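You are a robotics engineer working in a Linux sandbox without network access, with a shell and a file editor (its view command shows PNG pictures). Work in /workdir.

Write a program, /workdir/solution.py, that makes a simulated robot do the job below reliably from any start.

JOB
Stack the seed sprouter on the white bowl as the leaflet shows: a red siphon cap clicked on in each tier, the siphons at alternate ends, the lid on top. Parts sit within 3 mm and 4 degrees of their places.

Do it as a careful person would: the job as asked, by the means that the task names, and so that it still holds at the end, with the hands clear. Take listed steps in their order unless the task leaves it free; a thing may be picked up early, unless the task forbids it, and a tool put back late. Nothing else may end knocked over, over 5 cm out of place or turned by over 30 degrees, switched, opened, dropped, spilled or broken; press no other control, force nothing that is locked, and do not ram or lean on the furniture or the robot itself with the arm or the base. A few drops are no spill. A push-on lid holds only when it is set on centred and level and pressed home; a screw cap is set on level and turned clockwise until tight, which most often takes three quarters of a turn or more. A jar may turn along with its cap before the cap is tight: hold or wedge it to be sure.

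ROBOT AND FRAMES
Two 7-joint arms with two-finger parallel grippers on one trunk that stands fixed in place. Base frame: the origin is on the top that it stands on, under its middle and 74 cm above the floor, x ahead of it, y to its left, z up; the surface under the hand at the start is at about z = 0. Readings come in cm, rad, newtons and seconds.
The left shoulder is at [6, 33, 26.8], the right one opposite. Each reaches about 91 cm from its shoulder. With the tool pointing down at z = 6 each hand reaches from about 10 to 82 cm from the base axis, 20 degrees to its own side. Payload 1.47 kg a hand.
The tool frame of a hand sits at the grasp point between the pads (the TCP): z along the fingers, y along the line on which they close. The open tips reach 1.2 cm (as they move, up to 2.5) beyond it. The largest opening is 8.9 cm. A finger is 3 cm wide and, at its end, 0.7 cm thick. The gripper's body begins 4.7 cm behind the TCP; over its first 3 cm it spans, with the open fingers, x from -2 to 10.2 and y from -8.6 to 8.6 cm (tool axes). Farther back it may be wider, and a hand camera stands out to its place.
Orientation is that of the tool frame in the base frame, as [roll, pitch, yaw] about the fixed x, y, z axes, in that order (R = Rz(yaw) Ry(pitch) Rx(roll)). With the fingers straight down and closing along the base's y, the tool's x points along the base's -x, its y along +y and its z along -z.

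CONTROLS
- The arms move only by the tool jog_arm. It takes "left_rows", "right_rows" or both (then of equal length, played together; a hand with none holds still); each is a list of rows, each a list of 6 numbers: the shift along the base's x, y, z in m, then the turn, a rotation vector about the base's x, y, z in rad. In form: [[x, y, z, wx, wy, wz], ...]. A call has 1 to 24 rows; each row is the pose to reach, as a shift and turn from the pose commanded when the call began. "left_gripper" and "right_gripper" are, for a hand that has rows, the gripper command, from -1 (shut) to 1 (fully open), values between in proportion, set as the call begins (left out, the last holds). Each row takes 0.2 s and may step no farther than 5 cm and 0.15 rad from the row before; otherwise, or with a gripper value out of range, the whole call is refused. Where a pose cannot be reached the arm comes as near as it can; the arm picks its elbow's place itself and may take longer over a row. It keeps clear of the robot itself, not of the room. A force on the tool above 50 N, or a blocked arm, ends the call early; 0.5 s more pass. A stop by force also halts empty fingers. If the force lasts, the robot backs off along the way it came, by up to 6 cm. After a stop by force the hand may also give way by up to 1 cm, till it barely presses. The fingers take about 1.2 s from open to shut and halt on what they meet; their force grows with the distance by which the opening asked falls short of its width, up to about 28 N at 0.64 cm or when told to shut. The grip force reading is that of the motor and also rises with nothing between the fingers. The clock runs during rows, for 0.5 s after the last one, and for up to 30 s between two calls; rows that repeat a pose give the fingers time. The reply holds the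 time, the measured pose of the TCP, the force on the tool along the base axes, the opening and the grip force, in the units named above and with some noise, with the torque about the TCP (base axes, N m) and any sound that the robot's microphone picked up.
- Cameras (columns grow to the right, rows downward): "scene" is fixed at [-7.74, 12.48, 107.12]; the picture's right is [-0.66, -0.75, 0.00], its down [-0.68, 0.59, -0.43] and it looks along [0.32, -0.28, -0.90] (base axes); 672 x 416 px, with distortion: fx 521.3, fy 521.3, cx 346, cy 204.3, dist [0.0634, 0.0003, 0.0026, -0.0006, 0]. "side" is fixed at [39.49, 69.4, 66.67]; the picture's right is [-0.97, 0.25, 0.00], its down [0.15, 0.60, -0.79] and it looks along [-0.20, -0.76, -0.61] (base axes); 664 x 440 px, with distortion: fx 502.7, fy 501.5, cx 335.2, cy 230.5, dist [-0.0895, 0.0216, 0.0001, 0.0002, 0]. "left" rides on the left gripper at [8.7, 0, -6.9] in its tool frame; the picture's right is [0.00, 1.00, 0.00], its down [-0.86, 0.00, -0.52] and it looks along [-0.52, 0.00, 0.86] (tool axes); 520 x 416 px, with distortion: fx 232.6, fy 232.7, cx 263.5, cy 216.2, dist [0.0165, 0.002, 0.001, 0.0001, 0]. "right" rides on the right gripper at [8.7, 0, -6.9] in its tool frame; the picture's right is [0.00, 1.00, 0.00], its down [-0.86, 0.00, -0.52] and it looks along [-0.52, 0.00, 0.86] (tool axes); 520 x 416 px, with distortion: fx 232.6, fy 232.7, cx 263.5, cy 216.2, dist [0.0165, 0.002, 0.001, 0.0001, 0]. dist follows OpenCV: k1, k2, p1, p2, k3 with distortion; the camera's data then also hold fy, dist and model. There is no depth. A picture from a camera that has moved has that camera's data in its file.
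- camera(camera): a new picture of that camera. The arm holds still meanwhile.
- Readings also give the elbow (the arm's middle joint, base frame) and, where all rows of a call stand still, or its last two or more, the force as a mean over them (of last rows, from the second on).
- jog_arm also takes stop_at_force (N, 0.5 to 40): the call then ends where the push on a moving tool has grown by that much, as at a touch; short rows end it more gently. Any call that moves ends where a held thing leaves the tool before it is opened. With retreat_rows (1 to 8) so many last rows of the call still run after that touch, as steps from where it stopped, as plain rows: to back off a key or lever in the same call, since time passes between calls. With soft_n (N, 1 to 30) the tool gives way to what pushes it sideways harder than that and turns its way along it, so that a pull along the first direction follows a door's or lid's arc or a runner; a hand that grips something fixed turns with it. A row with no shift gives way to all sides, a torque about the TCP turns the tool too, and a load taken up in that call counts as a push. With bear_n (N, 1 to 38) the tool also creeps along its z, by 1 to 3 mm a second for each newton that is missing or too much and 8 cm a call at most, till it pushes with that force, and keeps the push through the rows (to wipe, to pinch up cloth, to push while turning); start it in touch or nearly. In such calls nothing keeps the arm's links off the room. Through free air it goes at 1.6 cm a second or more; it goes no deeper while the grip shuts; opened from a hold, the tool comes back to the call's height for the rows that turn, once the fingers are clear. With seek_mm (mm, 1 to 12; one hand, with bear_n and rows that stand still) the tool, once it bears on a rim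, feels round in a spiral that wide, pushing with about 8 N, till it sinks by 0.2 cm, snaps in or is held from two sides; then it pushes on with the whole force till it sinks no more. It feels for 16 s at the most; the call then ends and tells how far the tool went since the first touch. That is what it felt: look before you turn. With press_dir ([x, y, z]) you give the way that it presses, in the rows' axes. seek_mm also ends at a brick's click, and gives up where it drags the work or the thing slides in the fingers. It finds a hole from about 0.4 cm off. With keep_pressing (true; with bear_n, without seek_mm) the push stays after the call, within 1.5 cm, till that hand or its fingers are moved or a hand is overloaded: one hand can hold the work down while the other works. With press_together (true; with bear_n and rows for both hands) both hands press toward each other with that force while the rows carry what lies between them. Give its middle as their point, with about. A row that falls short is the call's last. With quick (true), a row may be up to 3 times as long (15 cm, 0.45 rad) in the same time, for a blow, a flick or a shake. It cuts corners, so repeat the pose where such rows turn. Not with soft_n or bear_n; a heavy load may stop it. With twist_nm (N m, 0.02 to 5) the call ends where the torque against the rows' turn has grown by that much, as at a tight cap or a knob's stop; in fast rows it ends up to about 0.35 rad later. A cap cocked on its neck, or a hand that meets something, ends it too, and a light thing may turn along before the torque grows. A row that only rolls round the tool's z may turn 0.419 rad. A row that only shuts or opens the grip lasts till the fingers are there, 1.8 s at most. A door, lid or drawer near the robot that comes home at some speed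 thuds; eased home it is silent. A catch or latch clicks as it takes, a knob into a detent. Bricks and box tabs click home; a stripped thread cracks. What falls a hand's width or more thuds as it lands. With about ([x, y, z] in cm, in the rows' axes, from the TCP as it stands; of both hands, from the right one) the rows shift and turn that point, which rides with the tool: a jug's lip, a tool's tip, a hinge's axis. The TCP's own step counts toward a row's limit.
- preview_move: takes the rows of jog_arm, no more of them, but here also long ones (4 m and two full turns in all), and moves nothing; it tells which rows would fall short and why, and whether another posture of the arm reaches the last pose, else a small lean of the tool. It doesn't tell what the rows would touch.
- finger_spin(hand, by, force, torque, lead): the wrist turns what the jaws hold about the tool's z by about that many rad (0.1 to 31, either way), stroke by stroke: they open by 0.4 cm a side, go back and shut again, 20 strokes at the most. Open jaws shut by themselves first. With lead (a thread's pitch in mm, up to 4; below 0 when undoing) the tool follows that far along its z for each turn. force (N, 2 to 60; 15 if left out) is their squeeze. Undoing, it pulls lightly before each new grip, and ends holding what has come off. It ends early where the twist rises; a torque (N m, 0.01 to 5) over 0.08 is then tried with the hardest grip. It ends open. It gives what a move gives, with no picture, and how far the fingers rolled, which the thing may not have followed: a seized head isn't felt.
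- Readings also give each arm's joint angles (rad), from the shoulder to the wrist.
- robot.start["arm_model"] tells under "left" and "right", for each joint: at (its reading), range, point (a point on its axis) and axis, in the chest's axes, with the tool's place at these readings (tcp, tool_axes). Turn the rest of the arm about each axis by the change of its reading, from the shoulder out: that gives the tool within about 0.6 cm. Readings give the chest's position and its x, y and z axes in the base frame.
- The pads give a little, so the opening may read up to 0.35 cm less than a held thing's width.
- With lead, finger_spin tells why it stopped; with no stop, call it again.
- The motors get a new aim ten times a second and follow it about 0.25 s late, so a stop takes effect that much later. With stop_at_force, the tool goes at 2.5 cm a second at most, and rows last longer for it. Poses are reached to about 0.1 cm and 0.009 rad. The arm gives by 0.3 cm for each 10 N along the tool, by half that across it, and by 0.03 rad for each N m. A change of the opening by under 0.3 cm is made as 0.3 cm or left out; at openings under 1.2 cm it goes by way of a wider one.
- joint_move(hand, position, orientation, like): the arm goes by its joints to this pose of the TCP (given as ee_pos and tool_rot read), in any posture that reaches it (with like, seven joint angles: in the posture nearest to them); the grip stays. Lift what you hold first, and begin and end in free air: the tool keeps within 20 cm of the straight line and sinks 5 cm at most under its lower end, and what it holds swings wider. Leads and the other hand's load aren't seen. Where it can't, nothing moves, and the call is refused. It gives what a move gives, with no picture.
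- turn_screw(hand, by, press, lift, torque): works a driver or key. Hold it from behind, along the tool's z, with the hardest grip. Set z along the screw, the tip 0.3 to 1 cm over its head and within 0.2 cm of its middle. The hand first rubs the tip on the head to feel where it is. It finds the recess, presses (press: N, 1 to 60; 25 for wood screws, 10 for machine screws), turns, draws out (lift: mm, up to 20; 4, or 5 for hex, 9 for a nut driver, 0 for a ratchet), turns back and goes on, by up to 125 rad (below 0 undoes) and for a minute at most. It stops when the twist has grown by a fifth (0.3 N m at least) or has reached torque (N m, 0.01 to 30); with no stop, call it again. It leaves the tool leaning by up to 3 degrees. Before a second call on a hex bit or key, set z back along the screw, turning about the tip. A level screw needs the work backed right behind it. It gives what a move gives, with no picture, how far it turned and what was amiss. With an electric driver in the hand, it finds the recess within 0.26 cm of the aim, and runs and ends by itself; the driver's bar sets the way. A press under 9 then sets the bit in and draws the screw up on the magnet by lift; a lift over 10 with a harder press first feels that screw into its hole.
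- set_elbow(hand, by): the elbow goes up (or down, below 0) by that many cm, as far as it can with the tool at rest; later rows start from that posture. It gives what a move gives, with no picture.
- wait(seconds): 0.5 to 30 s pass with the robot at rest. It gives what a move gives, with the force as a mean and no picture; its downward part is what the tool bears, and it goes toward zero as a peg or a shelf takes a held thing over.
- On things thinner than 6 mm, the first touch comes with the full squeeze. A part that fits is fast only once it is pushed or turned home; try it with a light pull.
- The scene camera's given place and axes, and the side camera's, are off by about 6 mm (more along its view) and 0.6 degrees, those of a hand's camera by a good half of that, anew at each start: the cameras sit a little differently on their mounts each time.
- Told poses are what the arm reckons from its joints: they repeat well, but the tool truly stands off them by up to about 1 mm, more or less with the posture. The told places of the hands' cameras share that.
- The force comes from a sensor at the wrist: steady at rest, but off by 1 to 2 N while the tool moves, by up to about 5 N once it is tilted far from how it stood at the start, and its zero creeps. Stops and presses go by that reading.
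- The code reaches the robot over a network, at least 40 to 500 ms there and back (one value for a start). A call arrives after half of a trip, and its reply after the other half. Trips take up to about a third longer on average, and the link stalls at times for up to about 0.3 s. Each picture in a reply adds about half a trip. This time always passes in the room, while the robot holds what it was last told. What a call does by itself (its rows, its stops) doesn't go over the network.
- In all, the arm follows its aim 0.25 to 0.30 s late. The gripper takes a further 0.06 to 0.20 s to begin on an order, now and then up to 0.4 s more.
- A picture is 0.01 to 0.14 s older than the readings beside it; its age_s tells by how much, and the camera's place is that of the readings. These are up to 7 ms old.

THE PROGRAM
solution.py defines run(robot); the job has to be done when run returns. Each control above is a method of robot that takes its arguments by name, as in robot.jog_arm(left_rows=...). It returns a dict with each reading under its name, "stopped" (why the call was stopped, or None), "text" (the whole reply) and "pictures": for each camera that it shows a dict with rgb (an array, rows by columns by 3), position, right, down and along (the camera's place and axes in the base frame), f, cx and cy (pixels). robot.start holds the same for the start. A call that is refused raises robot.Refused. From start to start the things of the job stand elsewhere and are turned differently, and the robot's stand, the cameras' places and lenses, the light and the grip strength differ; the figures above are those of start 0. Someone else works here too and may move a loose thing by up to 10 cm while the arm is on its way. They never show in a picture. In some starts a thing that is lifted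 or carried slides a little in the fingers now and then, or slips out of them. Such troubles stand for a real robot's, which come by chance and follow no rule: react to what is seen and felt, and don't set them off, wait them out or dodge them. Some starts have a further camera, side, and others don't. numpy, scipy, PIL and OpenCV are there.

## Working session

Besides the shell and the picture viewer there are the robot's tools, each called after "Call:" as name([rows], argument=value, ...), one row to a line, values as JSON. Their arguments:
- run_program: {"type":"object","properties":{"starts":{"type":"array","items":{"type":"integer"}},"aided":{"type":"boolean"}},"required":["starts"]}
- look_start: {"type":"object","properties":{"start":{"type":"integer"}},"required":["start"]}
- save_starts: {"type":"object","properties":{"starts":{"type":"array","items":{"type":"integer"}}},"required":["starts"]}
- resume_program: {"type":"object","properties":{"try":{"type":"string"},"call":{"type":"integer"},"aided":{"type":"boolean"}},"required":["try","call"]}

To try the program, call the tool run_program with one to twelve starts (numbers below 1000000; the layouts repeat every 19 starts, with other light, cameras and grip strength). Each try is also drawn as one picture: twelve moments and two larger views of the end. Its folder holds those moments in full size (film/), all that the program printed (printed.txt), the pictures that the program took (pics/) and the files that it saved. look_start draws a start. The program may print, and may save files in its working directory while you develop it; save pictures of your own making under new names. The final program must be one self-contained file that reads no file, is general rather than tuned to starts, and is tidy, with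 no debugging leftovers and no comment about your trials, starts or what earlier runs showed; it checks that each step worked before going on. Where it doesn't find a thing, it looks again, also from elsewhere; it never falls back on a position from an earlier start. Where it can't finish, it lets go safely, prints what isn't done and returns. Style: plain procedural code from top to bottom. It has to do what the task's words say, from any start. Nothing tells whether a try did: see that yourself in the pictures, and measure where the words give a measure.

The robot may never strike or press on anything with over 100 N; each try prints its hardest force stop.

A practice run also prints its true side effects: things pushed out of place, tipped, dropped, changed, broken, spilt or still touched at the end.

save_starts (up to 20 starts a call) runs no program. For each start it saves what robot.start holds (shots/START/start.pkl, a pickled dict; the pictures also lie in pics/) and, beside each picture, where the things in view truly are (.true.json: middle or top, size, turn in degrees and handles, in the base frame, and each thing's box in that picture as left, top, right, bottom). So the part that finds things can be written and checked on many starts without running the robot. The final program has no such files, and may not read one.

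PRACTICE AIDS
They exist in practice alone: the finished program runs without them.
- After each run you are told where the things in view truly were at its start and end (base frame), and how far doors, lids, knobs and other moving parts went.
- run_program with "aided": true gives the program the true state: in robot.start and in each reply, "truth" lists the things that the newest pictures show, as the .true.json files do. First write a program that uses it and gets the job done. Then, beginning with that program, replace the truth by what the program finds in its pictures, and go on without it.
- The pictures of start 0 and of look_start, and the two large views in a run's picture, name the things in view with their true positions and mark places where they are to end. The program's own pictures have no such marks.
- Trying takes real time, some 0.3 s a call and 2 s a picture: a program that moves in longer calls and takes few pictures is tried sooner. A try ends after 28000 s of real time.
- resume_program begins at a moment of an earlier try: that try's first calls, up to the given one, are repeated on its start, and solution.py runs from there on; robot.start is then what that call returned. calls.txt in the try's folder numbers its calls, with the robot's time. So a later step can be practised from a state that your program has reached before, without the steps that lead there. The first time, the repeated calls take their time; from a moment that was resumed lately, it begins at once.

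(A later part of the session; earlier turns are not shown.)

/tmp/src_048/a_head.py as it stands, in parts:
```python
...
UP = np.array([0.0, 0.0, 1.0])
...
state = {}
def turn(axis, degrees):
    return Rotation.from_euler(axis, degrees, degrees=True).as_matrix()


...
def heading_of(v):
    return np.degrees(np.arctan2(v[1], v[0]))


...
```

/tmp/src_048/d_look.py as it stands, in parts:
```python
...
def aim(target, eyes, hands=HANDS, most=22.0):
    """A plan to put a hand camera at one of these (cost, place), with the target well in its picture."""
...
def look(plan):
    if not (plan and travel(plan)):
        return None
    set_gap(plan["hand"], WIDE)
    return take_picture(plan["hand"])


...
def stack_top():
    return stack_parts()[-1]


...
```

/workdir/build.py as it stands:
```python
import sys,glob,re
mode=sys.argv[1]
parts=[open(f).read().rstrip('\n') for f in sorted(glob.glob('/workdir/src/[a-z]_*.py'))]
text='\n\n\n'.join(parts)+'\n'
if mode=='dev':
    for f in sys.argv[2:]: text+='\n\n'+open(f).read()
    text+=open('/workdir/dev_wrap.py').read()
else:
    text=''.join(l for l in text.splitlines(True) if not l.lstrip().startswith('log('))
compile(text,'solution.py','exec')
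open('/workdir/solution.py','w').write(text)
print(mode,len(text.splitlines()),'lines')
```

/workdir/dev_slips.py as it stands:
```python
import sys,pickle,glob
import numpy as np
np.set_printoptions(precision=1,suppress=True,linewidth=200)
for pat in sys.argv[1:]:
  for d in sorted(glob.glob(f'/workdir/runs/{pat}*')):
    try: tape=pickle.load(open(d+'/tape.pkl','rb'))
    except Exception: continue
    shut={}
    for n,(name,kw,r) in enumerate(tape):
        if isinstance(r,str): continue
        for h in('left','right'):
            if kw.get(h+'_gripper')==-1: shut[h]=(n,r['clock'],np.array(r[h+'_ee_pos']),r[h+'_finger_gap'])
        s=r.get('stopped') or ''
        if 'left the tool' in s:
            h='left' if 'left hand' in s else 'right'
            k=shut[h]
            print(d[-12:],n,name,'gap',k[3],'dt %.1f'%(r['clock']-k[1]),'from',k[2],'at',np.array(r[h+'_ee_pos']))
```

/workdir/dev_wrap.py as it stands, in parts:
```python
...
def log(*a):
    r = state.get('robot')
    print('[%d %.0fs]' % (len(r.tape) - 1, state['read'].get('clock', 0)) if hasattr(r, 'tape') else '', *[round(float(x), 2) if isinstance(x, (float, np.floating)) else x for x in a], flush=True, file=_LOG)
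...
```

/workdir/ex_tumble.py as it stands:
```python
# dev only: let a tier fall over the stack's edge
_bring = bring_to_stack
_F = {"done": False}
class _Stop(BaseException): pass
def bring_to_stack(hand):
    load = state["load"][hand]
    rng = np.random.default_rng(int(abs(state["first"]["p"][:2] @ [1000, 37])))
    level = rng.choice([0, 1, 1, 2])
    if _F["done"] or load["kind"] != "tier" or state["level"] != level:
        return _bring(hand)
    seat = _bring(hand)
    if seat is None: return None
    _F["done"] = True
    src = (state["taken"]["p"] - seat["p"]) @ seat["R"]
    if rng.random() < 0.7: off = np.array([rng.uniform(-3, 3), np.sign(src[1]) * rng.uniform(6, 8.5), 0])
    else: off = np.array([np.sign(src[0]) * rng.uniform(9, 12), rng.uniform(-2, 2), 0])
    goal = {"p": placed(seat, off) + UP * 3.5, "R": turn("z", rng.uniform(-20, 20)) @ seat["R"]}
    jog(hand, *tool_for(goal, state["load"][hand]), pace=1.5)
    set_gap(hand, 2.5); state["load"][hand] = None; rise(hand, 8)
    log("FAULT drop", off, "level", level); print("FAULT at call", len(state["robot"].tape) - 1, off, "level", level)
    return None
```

```bash
cd /workdir && timeout 550 python dev_slips.py 02 03 04 2>&1 | awk '$5<0.7' | grep -v "^049" | cut -c1-200; ls -d runs/0[234]*/tape.pkl | wc -l
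```

```text
025_start102 274 jog_arm gap 0.29 dt 2.8 from [33.4 26.1  5.3] at [33.4 26.2 11.1]
025_start106 306 jog_arm gap 0.27 dt 3.3 from [25.6 32.   5.4] at [25.5 32.  11.1]
025_start108 170 jog_arm gap 0.26 dt 2.9 from [42.6 17.2  5.3] at [42.6 17.2 11.2]
025_start108 351 joint_move gap 0.26 dt 4.5 from [41.3 38.9  5.2] at [41.  20.7 15.4]
027_start132 402 joint_move gap 0.29 dt 5.3 from [26.6 33.1  5.3] at [19.3 18.2 20.5]
027_start134 74 jog_arm gap 0.28 dt 3.1 from [37.  -7.9  5.5] at [36.9 -7.9 11.1]
028_start132 220 jog_arm gap 0.29 dt 3.1 from [29.9 28.9  5.3] at [29.8 29.  11.2]
028_start140 68 joint_move gap 0.29 dt 6.5 from [ 37.8 -17.5   5.3] at [31.  -2.2 13. ]
030_start152 67 jog_arm gap 0.28 dt 3.1 from [ 27.9 -22.9   5.3] at [ 28.  -22.9  11.2]
030_start152 417 joint_move gap 0.28 dt 4.0 from [33.7 29.2  5.3] at [33.7 29.2 11.2]
031_start164 262 jog_arm gap 0.27 dt 3.4 from [34.1 29.8  5.3] at [34.1 29.8 11.3]
032_start171 475 joint_move gap 0.29 dt 5.6 from [33.7 29.2  5.3] at [33.6  7.6 16.9]
032_start173 340 joint_move gap 0.27 dt 5.2 from [34.4 23.9  5.3] at [38.8 10.9 16.1]
032_start173 368 joint_move gap 0.27 dt 5.3 from [30.1 23.1  5.3] at [40.1  7.8 18.4]
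033_start183 255 jog_arm gap 0.29 dt 3.4 from [34.2 29.8  5.4] at [34.1 29.8 11.2]
033_start190 602 jog_arm gap 0.3 dt 2.9 from [31.6 19.7  5.4] at [31.6 19.7 11.3]
034_start197 287 jog_arm gap 0.28 dt 3.1 from [33.3 26.1  5.4] at [33.2 26.2 11.2]
035_start204 193 joint_move gap 0.28 dt 5.6 from [31.3 17.8  5.3] at [35.6 10.  14.8]
037_start221 167 joint_move gap 0.3 dt 5.5 from [33.3 21.1  5.3] at [37.9  9.8 15.2]
038_start224 416 joint_move gap 0.29 dt 6.5 from [32.8 39.7  5.3] at [36.8 33.6 13.5]
038_start233 310 joint_move gap 0.29 dt 5.8 from [41.8 35.1  5.3] at [44.2 28.7 13.5]
039_start245 327 joint_move gap 0.28 dt 5.1 from [37.1 41.4  5.3] at [40.3 22.8 16.9]
40_start1007 313 joint_move gap 0.27 dt 4.7 from [33.6 29.2  5.3] at [35.7 18.6 14.4]
44_start5023 287 joint_move gap 0.27 dt 3.9 from [33.3 26.1  5.3] at [33.2 26.1 11.1]
44_start5023 317 jog_arm gap 0.27 dt 3.0 from [34.  25.   5.3] at [34.  25.  11.1]
44_start5024 400 joint_move gap 0.28 dt 6.8 from [30.8 51.6  5.3] at [27.7 16.7 19.4]
44_start5030 330 joint_move gap 0.29 dt 5.1 from [34.5 26.4  5.3] at [31.2 14.  16.5]
44_start5030 361 joint_move gap 0.29 dt 5.4 from [28.2 14.6  5.2] at [18.4  5.3 16.9]
44_start5047 167 jog_arm gap 0.29 dt 3.0 from [33.2 21.1  5.4] at [33.2 21.1 11.2]
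245
```

```bash
cd /workdir && grep -l replaying *.py; cat dev_pic.py; for s in 13 15 16 17 14; do echo == $s; grep -A12 "FAULT" runs/053_start$s/log.txt | sed 's/array//g' | cut -c1-210; done
```

```text
dev_wrap.py
solution.py
from dev_tape import *
ims=[]
for a in sys.argv[1:]:
    r,n=a.split(':'); run=load_run(r); n=min(run['shots'],key=lambda k:abs(k-int(n))); v=get_view(run,n)
    im=draw(v,S=1,gain=1.4,mask=False); cv2.putText(im,f'{r}:{n}',(5,15),0,0.5,(0,255,255),1); ims.append(im)
    print(r,n,[(t['name'][:10],t['centre'],t['yaw'],t['tilt']) for t in run['shots'][n]['truth'] or [] if 'cap' in t['name']],pose(v['name'])[0],opening(v['name']))
while len(ims)%2: ims.append(ims[0]*0)
cv2.imwrite('v/p.png',np.vstack([np.hstack(ims[k:k+2]) for k in range(0,len(ims),2)]))
== 13
[350 526s] FAULT drop [0.01 7.12 0.  ] level 2
[362 541s]   on stack tier [-0.04 -0.11 -3.39] yaw 0.27 tilt 0.35 found 0.73 0.06 ERR [-0.11  0.01 -0.08] yaw -180 tilt 0
[362 541s]    stack [35.49  3.51 11.51] -156.75 shift [ 0.01 -0.11  0.  ] found 0.73 0.03 tilt 0.01 ERR [-0.11  0.01 -0.09] yaw 0 tilt 0
[373 556s] survey ('lid', ([ 42. , -28.5,   1.8]), 0.97) ('tier', ([ 42. , -28.5,   4.9]), 0.68) ('tier', ([32.8,  9.9,  4.9]), 0.56) ('tier', ([36. ,  1.5,  4.9]), 0.41) ('tier', ([  6. , -32.5,   4.9]), 0.4) 
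[373 556s] STEP stack_tier 1 level 2
[377 563s]    tier [42.33  3.91  6.79] 95.23 tilt 26.71 shift [ 9.53 -5.99  1.89] found 0.72 2.69 ERR [ 6.51 -0.57 -1.2 ] yaw 72 tilt 0
[382 568s]    tier [42.68  2.64  4.32] 113.27 tilt 0.31 shift [ 9.88 -7.26 -0.58] found 0.55 0.13 ERR [ 7.07 -0.96 -3.88] yaw 90 tilt 0
[386 573s]    tier [30.76  6.59  8.85] 15.12 tilt 33.54 shift [-2.04 -3.31  3.95] found 0.32 0.22 ERR [-0.83 -3.76  1.79] yaw -6 tilt 76
[391 578s]    tier [42.19  2.35  4.06] 117.43 tilt 10.52 shift [ 9.39 -7.55 -0.84] found 0.66 2.51 ERR [ 6.56 -0.88 -4.11] yaw 94 tilt 0
[391 578s]   grip None
[403 596s]   on stack tier [-0.02 -0.03 -3.34] yaw -0.05 tilt 0.32 found 0.74 0.06 ERR [-0.13 -0.02 -0.02] yaw -180 tilt 0
[403 596s]    stack [35.47  3.49 11.51] -156.77 shift [-0.02 -0.02 -0.  ] found 0.73 0.03 tilt 0.01 ERR [-0.13 -0.01 -0.09] yaw 0 tilt 0
[413 609s] survey ('lid', ([ 42. , -28.9,   1.8]), 0.97) ('tier', ([ 42. , -28.9,   4.9]), 0.68) ('tier', ([32.8,  9.9,  4.9]), 0.57) ('tier', ([36. ,  1.5,  4.9]), 0.43) ('tier', ([  6. , -32.5,   4.9]), 0.38)
== 15
[437 687s] FAULT drop [ 2.12 -6.02  0.  ] level 2
[446 701s]   on stack tier [-0.09 -0.17 -2.48] yaw -1.41 tilt 7.41 found 0.51 0.27 ERR [-0.15 -0.09  0.89] yaw 178 tilt 0
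[446 701s]    stack [29.59  4.74 11.62] 86.13 shift [0.07 0.   0.07] found 0.74 0.03 tilt 0.01 ERR [-0.01  0.04  0.02] yaw 0 tilt 0
[457 716s] survey ('lid', ([ 34.4, -29.3,   1.8]), 0.96) ('tier', ([ 34.4, -28.5,   4.9]), 0.49) ('tier', ([22.4,  3.9,  4.9]), 0.46) ('tier', ([  6. , -32.9,   4.9]), 0.45) ('tier', ([ 52. , -12.9,   4.9]), 0.
[457 716s] STEP stack_tier 1 level 2
[462 725s]    tier [33.27 -1.53  5.35] 176.08 tilt 0.11 shift [10.87 -5.43  0.45] found 0.51 0.18 ERR [ 3.77 -6.12 -2.85] yaw -90 tilt 0
[466 730s]    tier [32.25 10.97  6.27] -17.9 tilt 22.97 shift [9.85 7.07 1.37] found 0.63 2.68 ERR [ 3.35  5.87 -1.77] yaw 76 tilt 0
[469 734s]    tier [25.03  2.04  7.58] 85.32 tilt 3.95 shift [ 2.63 -1.86  2.68] found 0.47 0.57 ERR [ 3.33 -1.42  0.39] yaw 179 tilt 80
[472 738s]    tier [33.39 11.26  3.13] 176.08 tilt 0.45 shift [10.99  7.36 -1.77] found 0.44 0.16 ERR [ 3.87  6.66 -5.07] yaw -90 tilt 0
[472 738s]   grip None
[481 752s]   on stack tier [-0.03 -0.02 -3.31] yaw 0.04 tilt 0.3 found 0.74 0.06 ERR [-0.02  0.06  0.11] yaw -180 tilt 0
[481 752s]    stack [29.58  4.76 11.65] 86.21 shift [-0.02  0.01  0.02] found 0.74 0.03 tilt 0.01 ERR [-0.02  0.06  0.05] yaw 0 tilt 0
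[491 765s] survey ('lid', ([ 34.4, -29.3,   1.8]), 0.95) ('tier', ([ 34.4, -28.5,   4.9]), 0.49) ('tier', ([22.4,  3.9,  4.9]), 0.47) ('tier', ([  6. , -32.9,   4.9]), 0.43) ('tier', ([51.6, 19.5,  4.9]), 0.4) 
== 16
[325 462s] FAULT drop [-1.04  6.27  0.  ] level 1
[334 474s]   on stack tier [ 2.11  0.64 -0.22] yaw 0.28 tilt 0.81 found 0.34 0.51 ERR [-0.    2.07  3.11] yaw -180 tilt 0
[334 474s]    stack [35.88 -2.34  8.2 ] -109.06 shift [0.1  0.09 0.07] found 0.73 0.03 tilt 0.02 ERR [-0.02 -0.04 -0.  ] yaw -0 tilt 0
[344 485s] survey ('lid', ([ 42.8, -37.5,   1.8]), 0.99) ('tier', ([42. , 34.1,  4.9]), 0.88) ('tier', ([ 42.8, -37.1,   4.9]), 0.65) ('tier', ([29.6,  1.7,  4.9]), 0.53) ('tier', ([55.6, 15.7,  4.9]), 0.38) ('
[344 485s] STEP stack_tier 1 level 1
[348 490s]    tier [30.48  1.18  6.03] 70.82 tilt 0.04 shift [ 0.88 -0.52  1.13] found 0.28 0.24 ERR [ 2.48 -0.12 -1.07] yaw -0 tilt 66
[351 493s]    tier [30.42  1.03  6.51] 70.93 tilt 0.18 shift [ 0.82 -0.67  1.61] found 0.3 0.09 ERR [ 2.42 -0.27 -0.59] yaw -0 tilt 66
[354 495s]    tier [31.6   2.45  7.45] 76.72 tilt 29.3 shift [2.   0.75 2.55] found 0.38 0.43 ERR [2.75 0.68 0.61] yaw 6 tilt 66
[357 498s]    tier [29.57 -1.27  8.28] 66.77 tilt 23.04 shift [-0.03 -2.97  3.38] found 0.35 0.12 ERR [ 2.15 -2.05  1.34] yaw -4 tilt 66
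[357 498s]   grip None
[366 510s]   on stack tier [ 0.96  0.71 -0.32] yaw 0.18 tilt 2.07 found 0.41 0.51 ERR [-0.31  1.07  3.08] yaw -180 tilt 0
[366 510s]    stack [35.87 -2.34  8.23] -108.99 shift [-0.01  0.    0.03] found 0.73 0.03 tilt 0.02 ERR [-0.03 -0.04  0.03] yaw 0 tilt 0
[375 519s] survey ('lid', ([ 42.8, -37.5,   1.8]), 0.99) ('tier', ([42. , 34.1,  4.9]), 0.88) ('tier', ([ 42.8, -37.1,   4.9]), 0.64) ('tier', ([29.2,  1.3,  4.9]), 0.53) ('tier', ([  6. , -33.5,   4.9]), 0.37)
== 17
[318 536s] FAULT drop [ 1.23 -7.72  0.  ] level 2
[324 546s]   on stack tier [ 0.09  0.16 -3.24] yaw 0.55 tilt 1.16 found 0.82 0.05 ERR [ 0.02 -0.02  0.07] yaw -180 tilt 0
[324 546s]    stack [34.23  1.89 11.57] 35.32 shift [ 0.03 -0.14  0.06] found 0.82 0.03 tilt 0.05 ERR [ 0.03 -0.01 -0.03] yaw 0 tilt 0
[334 560s] survey ('lid', ([ 35.6, -32.5,   1.8]), 0.97) ('tier', ([ 36. , -32.1,   4.9]), 0.54) ('tier', ([25.2,  4.7,  4.9]), 0.5) ('tier', ([  6. , -32.5,   4.9]), 0.42) ('tier', ([ 6. , 32.7,  4.9]), 0.4) (
[334 560s] STEP stack_tier 1 level 2
[338 567s]    tier [34.11 -4.08  4.89] 125.37 tilt 0.0 shift [ 8.91 -8.78 -0.01] found 0.6 0.54 ERR [-0.09 -6.08 -3.31] yaw -90 tilt 0
[343 573s]    tier [33.61 -3.04  4.65] 125.3 tilt 0.31 shift [ 8.41 -7.74 -0.25] found 0.62 0.16 ERR [-0.58 -5.04 -3.55] yaw -90 tilt 0
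[354 592s]    tier [28.52 -0.21  5.03] 125.06 tilt 0.32 shift [-5.09  2.84  0.38] found 0.35 0.1 ERR [-5.69 -2.2  -3.17] yaw -90 tilt 0
[359 597s]    tier [39.41  7.82  3.37] 125.37 tilt 0.18 shift [ 5.8  10.86 -1.29] found 0.74 0.09 ERR [ 5.21  5.81 -4.83] yaw -90 tilt 0
[359 597s]   grip None
[364 607s]   on stack tier [ 0.03 -0.01 -3.38] yaw 0.28 tilt 1.09 found 0.83 0.05 ERR [ 0.02  0.01 -0.01] yaw -179 tilt 0
[364 607s]    stack [34.23  1.92 11.54] 35.48 shift [-0.    0.03 -0.03] found 0.82 0.03 tilt 0.04 ERR [ 0.03  0.02 -0.06] yaw 0 tilt 0
[370 615s] survey ('lid', ([ 35.6, -32.5,   1.8]), 0.97) ('tier', ([ 36. , -32.1,   4.9]), 0.56) ('tier', ([25.2,  4.7,  4.9]), 0.5) ('tier', ([  6. , -32.5,   4.9]), 0.42) ('tier', ([ 6. , 32.7,  4.9]), 0.42) 
== 14
[224 328s] FAULT drop [-11.41   1.81   0.  ] level 1
[232 339s]   on stack tier [ 0.21 -0.08 -3.31] yaw -0.19 tilt 0.46 found 0.87 0.05 ERR [-0.04  0.01  0.05] yaw -180 tilt 0
[232 339s]    stack [27.05 -4.79  8.15] 40.45 shift [-0.21 -0.08 -0.  ] found 0.87 0.03 tilt 0.01 ERR [-0.05  0.01 -0.05] yaw 0 tilt 0
[241 349s] survey ('lid', ([ 39.6, -42.7,   1.8]), 0.97) ('tier', ([31.6, 30.9,  4.9]), 0.8) ('tier', ([ 39.6, -42.3,   4.9]), 0.65) ('tier', ([37.2,  1.7,  4.9]), 0.5) ('tier', ([  6. , -32.7,   4.9]), 0.45) (
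[241 349s] STEP stack_tier 1 level 1
[245 354s]    tier [37.12  0.99  4.61] 50.02 tilt 0.52 shift [-0.08 -0.71 -0.29] found 0.39 0.06 ERR [-1.29 -0.3  -3.89] yaw 169 tilt 41
[248 357s]    tier [37.36  0.66  5.12] 52.35 tilt 0.27 shift [ 0.16 -1.04  0.22] found 0.34 0.07 ERR [-1.05 -0.63 -3.38] yaw 171 tilt 41
[251 360s]    tier [36.87  1.25  4.37] 48.22 tilt 0.09 shift [-0.33 -0.45 -0.53] found 0.41 0.11 ERR [-1.53 -0.05 -4.13] yaw 167 tilt 41
[254 362s]    tier [38.59 -1.55  4.13] 81.11 tilt 20.42 shift [ 1.39 -3.25 -0.77] found 0.41 0.12 ERR [ 0.62 -2.3  -4.24] yaw -160 tilt 41
[254 362s]   grip None
[260 373s]   on stack tier [ 0.03  0.02 -3.29] yaw 0.0 tilt 0.78 found 0.87 0.05 ERR [-0.05 -0.05  0.06] yaw -180 tilt 0
[260 373s]    stack [27.04 -4.85  8.16] 40.43 shift [-0.01 -0.06  0.  ] found 0.87 0.03 tilt 0.01 ERR [-0.06 -0.05 -0.04] yaw 0 tilt 0
[266 381s] survey ('lid', ([ 39.6, -42.3,   1.8]), 0.97) ('tier', ([31.6, 30.9,  4.9]), 0.8) ('tier', ([ 39.6, -41.9,   4.9]), 0.65) ('tier', ([37.2,  1.7,  4.9]), 0.49) ('tier', ([  6. , -32.7,   4.9]), 0.47) 
```

```bash
cd /workdir && awk -F'[][ ]' '$2>=266' runs/053_start14/log.txt | sed 's/array//g' | grep -v "survey\|press" | cut -c1-170 | head -60; python dev_pic.py 053_start13:377 053_start15:462 053_start16:348 053_start14:245 >/dev/null
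```

```text
[266 381s] STEP stack_tier 2 level 1
[270 388s]    tier [31.8  30.91  4.86] 8.47 tilt 0.05 shift [ 0.2   0.01 -0.04] found 1.0 0.03 ERR [ 0.    0.01 -0.04] yaw 0 tilt 0
[270 388s]    spigot 3.62
[270 388s]   grip ('left', 0.8143530337546254, ([ 2.  , -4.86,  0.45]), ([ 0.29, -0.59,  0.  ,  2.93, -0.  ,  0.81,  0.43]))
[274 395s]    tier [31.81 30.85  4.85] 8.49 tilt 0.13 shift [ 0.01 -0.06 -0.01] found 1.0 0.03 ERR [ 0.01 -0.05 -0.05] yaw 0 tilt 0
[276 402s]    lowered [-0.    0.    0.01] [ 0.2 -0.1  0.1]
[277 403s]    shut 0.27 [ 0.3 -0.2  0. ] [ 2.   -4.86  0.45]
[282 411s]    stack [27.13 -4.8   8.14] 40.4 shift [ 0.09  0.04 -0.01] found 0.92 0.04 tilt 0.03 ERR [ 0.03 -0.   -0.06] yaw 0 tilt 0
[288 417s]    in hand [ 1.92 -4.79 -0.26] shift [-0.08  0.07 -0.7 ] turn [0.55 0.24 0.17] found 0.87 0.09 ERR [-0.05  0.11  0.25] yaw -1 tilt 4
[306 442s]   on stack tier [ 2.11 -2.27 -3.03] yaw -3.13 tilt 5.39 found 1.0 0.05 ERR [-0.07  0.01 -0.08] yaw -180 tilt 5
[306 442s]    stack [23.94 -4.37  8.41] 37.25 shift [-3.19  0.44  0.27] found 0.9 0.04 tilt 0.09 ERR [-0.06 -0.06 -0.19] yaw 0 tilt 5
[348 501s] STEP stack_tier 3 level 1
[352 508s]    tier [ 34.51 -18.94   4.82] 39.23 tilt 0.16 shift [ 0.11 -0.64 -0.08] found 0.64 0.04 ERR [ 0.01 -0.04 -0.08] yaw -180 tilt 0
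[352 508s]    spigot -0.78
[355 511s]    tier [ 34.53 -18.92   4.84] 39.27 tilt 0.19 shift [0.02 0.02 0.02] found 0.68 0.05 ERR [ 0.03 -0.02 -0.06] yaw -180 tilt 0
[355 511s]    spigot -1.67
[355 511s]   grip ('right', 0.6757069029296544, ([2.  , 4.86, 0.45]), ([ 0.61, -0.43,  0.  ,  2.82, -0.  ,  0.75, -0.07]))
[359 518s]    tier [ 34.48 -18.97   4.86] -140.79 tilt 0.26 shift [-0.05 -0.06  0.01] found 0.69 0.03 ERR [-0.02 -0.08 -0.04] yaw 0 tilt 0
[360 521s]    lowered [ 0.03 -0.    3.14] [ 0.4 -0.3  1.1]
[368 532s]   on stack tier [-0.1   0.08 -3.26] yaw 0.24 tilt 4.87 found 1.0 0.04 ERR [-0.02  0.08 -0.04] yaw -180 tilt 5
[368 532s]    stack [24.02 -4.27  8.46] 37.54 shift [0.09 0.1  0.04] found 0.86 0.04 tilt 0.11 ERR [ 0.02  0.03 -0.14] yaw 1 tilt 5
[400 580s] STEP stack_tier 4 level 1
[404 587s]    tier [ 34.51 -18.95   4.83] 39.24 tilt 0.09 shift [ 0.11 -0.65 -0.07] found 0.64 0.04 ERR [ 0.02 -0.05 -0.07] yaw -180 tilt 0
[404 587s]    spigot -0.87
[407 589s]    tier [ 34.51 -18.95   4.86] 39.23 tilt 0.14 shift [-0.01  0.    0.04] found 0.68 0.05 ERR [ 0.01 -0.05 -0.04] yaw -180 tilt 0
[407 589s]    spigot -1.36
[407 589s]   grip ('right', 6.673866198527313, ([2.  , 4.86, 0.45]), ([ 0.61, -0.44,  0.  ,  2.83, -0.  ,  0.75, -0.08]))
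[411 596s]    tier [ 34.48 -19.     4.85] -140.86 tilt 0.18 shift [-0.02 -0.05 -0.01] found 0.69 0.03 ERR [-0.01 -0.1  -0.05] yaw 0 tilt 0
[415 602s]    lowered [-0.03 -0.01  3.11] [ 0.3 -0.4  0.9]
[423 613s]   on stack tier [ 0.01  0.1  -3.28] yaw 0.0 tilt 4.88 found 1.0 0.04 ERR [-0.    0.09 -0.02] yaw -179 tilt 5
[423 613s]    stack [24.04 -4.27  8.47] 37.59 shift [0.01 0.01 0.02] found 0.85 0.04 tilt 0.11 ERR [ 0.04  0.04 -0.13] yaw 1 tilt 5
[461 664s] STEP stack_tier 5 level 1
[465 671s]    tier [ 34.51 -18.91   4.84] 39.32 tilt 0.11 shift [ 0.11 -0.61 -0.06] found 0.62 0.04 ERR [ 0.02 -0.01 -0.06] yaw -180 tilt 0
[465 671s]    spigot -0.85
[468 674s]    tier [ 34.51 -18.91   4.84] 39.22 tilt 0.22 shift [ 0.   -0.01  0.01] found 0.67 0.05 ERR [ 0.02 -0.02 -0.06] yaw -180 tilt 0
[468 674s]    spigot -1.25
[468 674s]   grip ('right', 12.673752935337872, ([2.  , 4.86, 0.45]), ([ 0.61, -0.44,  0.  ,  2.83, -0.  ,  0.75, -0.07]))
[472 681s]    tier [ 34.48 -18.95   4.83] -140.83 tilt 0.26 shift [-0.03 -0.04 -0.01] found 0.69 0.03 ERR [-0.01 -0.06 -0.07] yaw 0 tilt 0
[473 684s]    lowered [0.08 0.03 3.13] [0.3 0.3 1.4]
[481 695s]   on stack tier [ 0.02  0.09 -3.29] yaw -0.08 tilt 4.94 found 1.0 0.04 ERR [-0.   0.1 -0. ] yaw -179 tilt 5
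[481 695s]    stack [24.04 -4.25  8.5 ] 37.57 shift [0.01 0.01 0.02] found 0.86 0.04 tilt 0.12 ERR [ 0.04  0.05 -0.1 ] yaw 1 tilt 5
[519 750s] STEP stack_tier 6 level 1
[523 757s]    tier [ 34.49 -18.94   4.84] 39.32 tilt 0.09 shift [ 0.09 -0.64 -0.06] found 0.62 0.04 ERR [-0.01 -0.04 -0.06] yaw -180 tilt 0
[523 757s]    spigot -0.84
[526 760s]    tier [ 34.51 -18.92   4.84] 39.3 tilt 0.17 shift [ 0.02  0.01 -0.  ] found 0.65 0.05 ERR [ 0.02 -0.02 -0.06] yaw -180 tilt 0
[526 760s]    spigot -1.42
[526 760s]   grip ('right', 18.674241499472043, ([2.  , 4.86, 0.45]), ([ 0.61, -0.44,  0.  ,  2.83, -0.  ,  0.75, -0.08]))
[530 767s]    tier [ 34.49 -18.98   4.84] -140.78 tilt 0.1 shift [-0.02 -0.06  0.01] found 0.68 0.03 ERR [-0.01 -0.09 -0.06] yaw 0 tilt 0
[531 771s]    lowered [-0.01  0.01  3.13] [ 0.8 -0.1  0.6]
[539 782s]   on stack tier [ 0.05  0.12 -3.31] yaw -0.15 tilt 4.81 found 1.0 0.04 ERR [-0.    0.07 -0.01] yaw -180 tilt 5
[539 782s]    stack [24.04 -4.29  8.5 ] 37.47 shift [-0.01 -0.04  0.  ] found 0.88 0.04 tilt 0.11 ERR [ 0.04  0.01 -0.1 ] yaw 0 tilt 5
[579 841s] STEP stack_tier 7 level 1
[583 848s]    tier [ 34.51 -18.96   4.86] 39.27 tilt 0.14 shift [ 0.11 -0.66 -0.04] found 0.62 0.04 ERR [ 0.01 -0.07 -0.04] yaw -180 tilt 0
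[583 848s]    spigot -0.82
[586 851s]    tier [ 34.52 -18.94   4.85] 39.28 tilt 0.15 shift [ 0.01  0.02 -0.01] found 0.66 0.05 ERR [ 0.03 -0.04 -0.05] yaw -180 tilt 0
[586 851s]    spigot -1.33
[586 851s]   grip ('right', 24.672983792229868, ([2.  , 4.86, 0.45]), ([ 0.61, -0.44,  0.  ,  2.83, -0.  ,  0.75, -0.08]))
[590 858s]    tier [ 34.48 -18.95   4.83] -140.71 tilt 0.2 shift [-0.04 -0.01 -0.01] found 0.68 0.03 ERR [-0.01 -0.06 -0.07] yaw 0 tilt 0
[591 862s]    lowered [0.04 0.02 3.13] [ 0.1 -0.2  0.8]
[599 872s]   on stack tier [ 0.01  0.07 -3.33] yaw 0.02 tilt 4.89 found 1.0 0.04 ERR [-0.01  0.1  -0.02] yaw -180 tilt 5
```

View /workdir/v/p.png

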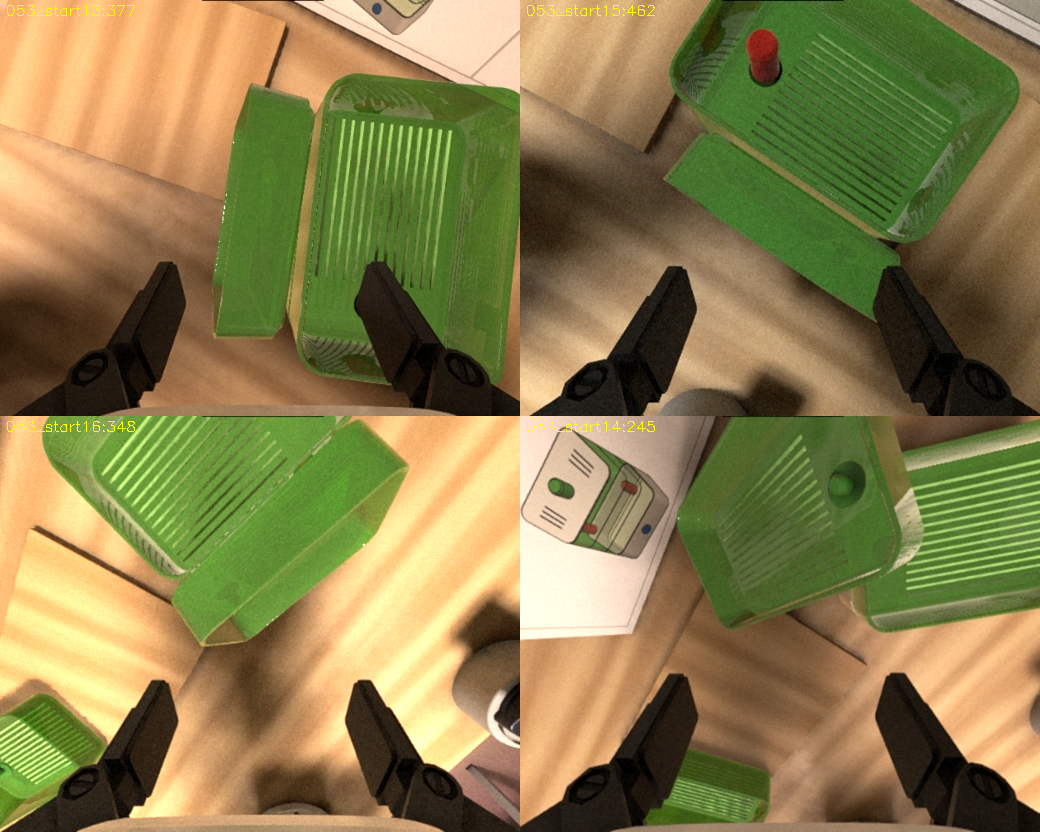

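```bash
cd /workdir && timeout 550 python dev_slips.py 02 03 04 2>&1 | awk '$5>1.95 && $5<2.5' | grep -v "^049" | cut -c1-200 > /tmp/lids.txt; cat /tmp/lids.txt | while read a n rest; do d=$(ls -d runs/*$a); echo "$a $n $rest | $(awk -F'[][ ]' -v n=$n '$2>n' $d/log.txt | grep '   lid \[\|on stack lid' | head -2 | sed 's/.*s\]  *//' | cut -c1-62 | tr '\n' ';') $(head -1 $d/printed.txt | cut -c1-20)"; done | cut -c1-260; cat ex_fault.py | head -40
```

```text
/023_start60 460 jog_arm gap 2.35 dt 1.6 from [ 37.  -15.4   3.3] at [ 37.  -15.3   4. ] |  
/024_start68 930 joint_move gap 2.35 dt 5.1 from [ 32.1 -24.8   4.6] at [ 34.3 -16.2  15.5] |  
025_start100 457 joint_move gap 2.35 dt 4.7 from [ 42.4 -30.6   4.5] at [40.4 -8.4 21.4] | on stack lid [6.73 4.83 3.3 ] yaw -27.41 tilt 23.47 found 0.16;lid [ 44.06 -15.47   1.67] 78.34 tilt 0.1 shift [ 0.06  0.03 -; The sprouter is stac
025_start105 482 joint_move gap 2.2 dt 9.9 from [ 11.8 -22.7   3.1] at [30.9 28.7 15.2] | lid [ 31.87 -32.67   1.64] 166.05 tilt 8.33 shift [-0.53 -0.37;lid [ 31.85 -32.68   1.67] 165.99 tilt 9.27 shift [-0.01 -0.01; The sprouter is stac
028_start138 499 joint_move gap 2.38 dt 5.2 from [ 42.4 -30.6   4.7] at [ 43.6 -20.8  15.2] | on stack lid [-0.62 -0.46 -1.67] yaw -0.54 tilt 1.03 found 0.0;lid [ 43.07 -27.87   1.78] 90.34 tilt 0.21 shift [-0.13  0.03 ; The sprouter is stac
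034_start190 499 joint_move gap 2.37 dt 4.8 from [ 36.8 -45.2   4.6] at [ 36.7 -45.1  14.6] | on stack lid [-0.19 -0.03 -2.73] yaw -1.89 tilt 5.45 found 0.1;lid [ 36.79 -45.3    1.78] 14.87 tilt 0.32 shift [-0.41 -0.2  ; The sprouter is stac
43_start5015 595 jog_arm gap 2.37 dt 3.2 from [ 29.9 -26.1   4.7] at [ 29.8 -26.   10.6] | on stack lid [-0.4   0.51 -0.18] yaw -4.57 tilt 0.05 found 0.0;lid [ 29.84 -26.16   1.81] 1.34 tilt 0.44 shift [-0.16 -0.06  ; The sprouter is stac
48_start5048 461 joint_move gap 2.35 dt 5.7 from [ 42.1 -28.7   4.7] at [ 44.1 -21.   15.8] | on stack lid [ 1.38 -0.08 -0.12] yaw 6.97 tilt 1.17 found 0.03;lid [ 43.21 -24.39   1.81] 108.83 tilt 0.15 shift [ 0.01 -0.09; The sprouter is stac
48_start5059 500 joint_move gap 2.36 dt 5.6 from [ 42.4 -30.6   4.6] at [38.4 -6.2 24.4] | on stack lid [-0.83  0.68  0.06] yaw -1.88 tilt 0.34 found 0.0;lid [ 42.84 -10.47   1.73] 91.8 tilt 0.6 shift [ 0.04  0.03 -0; The sprouter is stac
# ---- fault injection (development only)
_F = {}
def _plan_faults():
    if _F: return
    seed = int(abs(np.sum(state['robot'].start['left_ee_pos']) * 1000 + np.sum(state['robot'].start['right_ee_pos']) * 7777)) % 100000
    rng = np.random.default_rng(seed)
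    _F.update(rng=rng, done=set(), count=0)
    _F['drop'] = {('tier', int(rng.integers(3))): rng.choice(['hover', 'transit', 'over', 'lean']),
                  ('lid', 3): rng.choice(['lift', 'transit', 'lean', 'over']),
                  ('cap', int(rng.integers(1, 4))): rng.choice(['transit', 'look'])}
    log('FAULTS', _F['drop'])
def _due(hand, phase):
    _plan_faults()
    load = state['load'][hand]
    if load is None: return False
    key = (load['kind'], state['level'])
    return key not in _F['done'] and _F['drop'].get(key) == phase and (key[0] != 'cap' or _F.get('seating'))
def _drop(hand, phase):
    if not _due(hand, phase): return
    _F['done'].add((state['load'][hand]['kind'], state['level']))
    log('FAULT drop', state['load'][hand]['kind'], phase, held(hand)['p'])
    call('jog_arm', **{hand + '_rows': [[0.0] * 6], hand + '_gripper': float(2 * (opening(hand) + 1.3) / WIDE - 1)})
    call('jog_arm', **{hand + '_rows': [[0.0] * 6], hand + '_gripper': -1.0})
    log('   after drop', opening(hand))
_rise = rise
def rise(hand, by, pace=1.5):
    r = _rise(hand, by, pace)
    if by == 1.0: _drop(hand, 'lift')
    return r
_joint_line = joint_line
def joint_line(hand, line):
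    if _due(hand, 'hover'): _drop(hand, 'hover')
    if _due(hand, 'transit') and len(line) > 8:
        k = int(len(line) * _F['rng'].uniform(0.3, 0.8))
        if not _joint_line(hand, line[:k + 1]): return False
        _drop(hand, 'transit')
        return _joint_line(hand, line[k:])
    return _joint_line(hand, line)
_find_stack = find_stack
def find_stack(view):ls: cannot access 'runs/*/023_start60': No such file or directory
awk: fatal: cannot open file `/log.txt' for reading: No such file or directory
head: cannot open '/printed.txt' for reading: No such file or directory
ls: cannot access 'runs/*/024_start68': No such file or directory
awk: fatal: cannot open file `/log.txt' for reading: No such file or directory
head: cannot open '/printed.txt' for reading: No such file or directory
```

```bash
cd /workdir && cp -r src /tmp/src_053 && cat > ex_nocaps.py <<'E'
# dev only: skip the caps; log the mounts
def fit_siphon(attempt): return True
_fit_mount = fit_mount
def fit_mount(hand, bowl, sightings):
    r = _fit_mount(hand, bowl, sightings)
    m = state["mount"][hand]
    log("  mount", hand, "[" + " ".join("%.4f" % x for x in m[:3]) + "]", "[" + " ".join("%.4f" % x for x in np.degrees(m[3:])) + "]")
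    return r
E
cat > ex_views.py <<'E'
def round_views(item):
    away, middle = heading_of(item["p"] - stack_top()["p"]), np.r_[item["p"][:2], 5.0]
    views = []
    for heading, slant in ((0, 5), (60, 35), (0, 42), (-60, 35)):
        eyes = [(abs(swing) / 20 + less / 10, middle + 27 * turn("z", away + heading + swing) @ turn("y", slant - less) @ UP)
                for swing in (0, 20, -20) for less in (0, 12, 24)]
        views.append(look(aim(middle, eyes)))
        log("VIEW", heading, views[-1] is not None)
    return [view for view in views if view]
def look_again(kind, attempt, _old=look_again):
    if not _F["done"]: return _old(kind, attempt)
    _old(kind, attempt)
    if state["astray"] is not None: raise RuntimeError("astray")
    item = min(state["tiers"], key=lambda t: np.linalg.norm((t["p"] - stack_top()["p"])[:2]))
    item["p"][2] = 12.0
    round_views(item)
    _pickle.dump({k: v for k, v in state.items() if k in ("bowl", "level", "tiers", "lid", "leaflet", "front", "side", "end", "places", "plumb")} | {"caps": [{k: v for k, v in c.items() if k != "source"} for c in state["caps"]]}, open("state.pkl", "wb"))
    raise RuntimeError("stop")
E
sed -i 's/level = rng.choice(\[0, 1, 1, 2\])/level = rng.choice([0, 1, 1, 1, 2, 2, 2])/' ex_tumble.py
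sed -i 's/int(abs(state\["first"\]\["p"\]\[:2\] @ \[1000, 37\]))/int(abs(state["first"]["p"][:2] @ [1000, 37]) + 1000 * abs(state["robot"].start["pictures"]["left"]["f"]))/' ex_tumble.py
grep -n rng ex_tumble.py | head -3; python build.py dev ex_tumble.py ex_nocaps.py ex_views.py
```

```text
7:    rng = np.random.default_rng(int(abs(state["first"]["p"][:2] @ [1000, 37]) + 1000 * abs(state["robot"].start["pictures"]["left"]["f"])))
8:    level = rng.choice([0, 1, 1, 1, 2, 2, 2])
15:    if rng.random() < 0.7: off = np.array([rng.uniform(-3, 3), np.sign(src[1]) * rng.uniform(6, 8.5), 0])
dev 2199 lines
```

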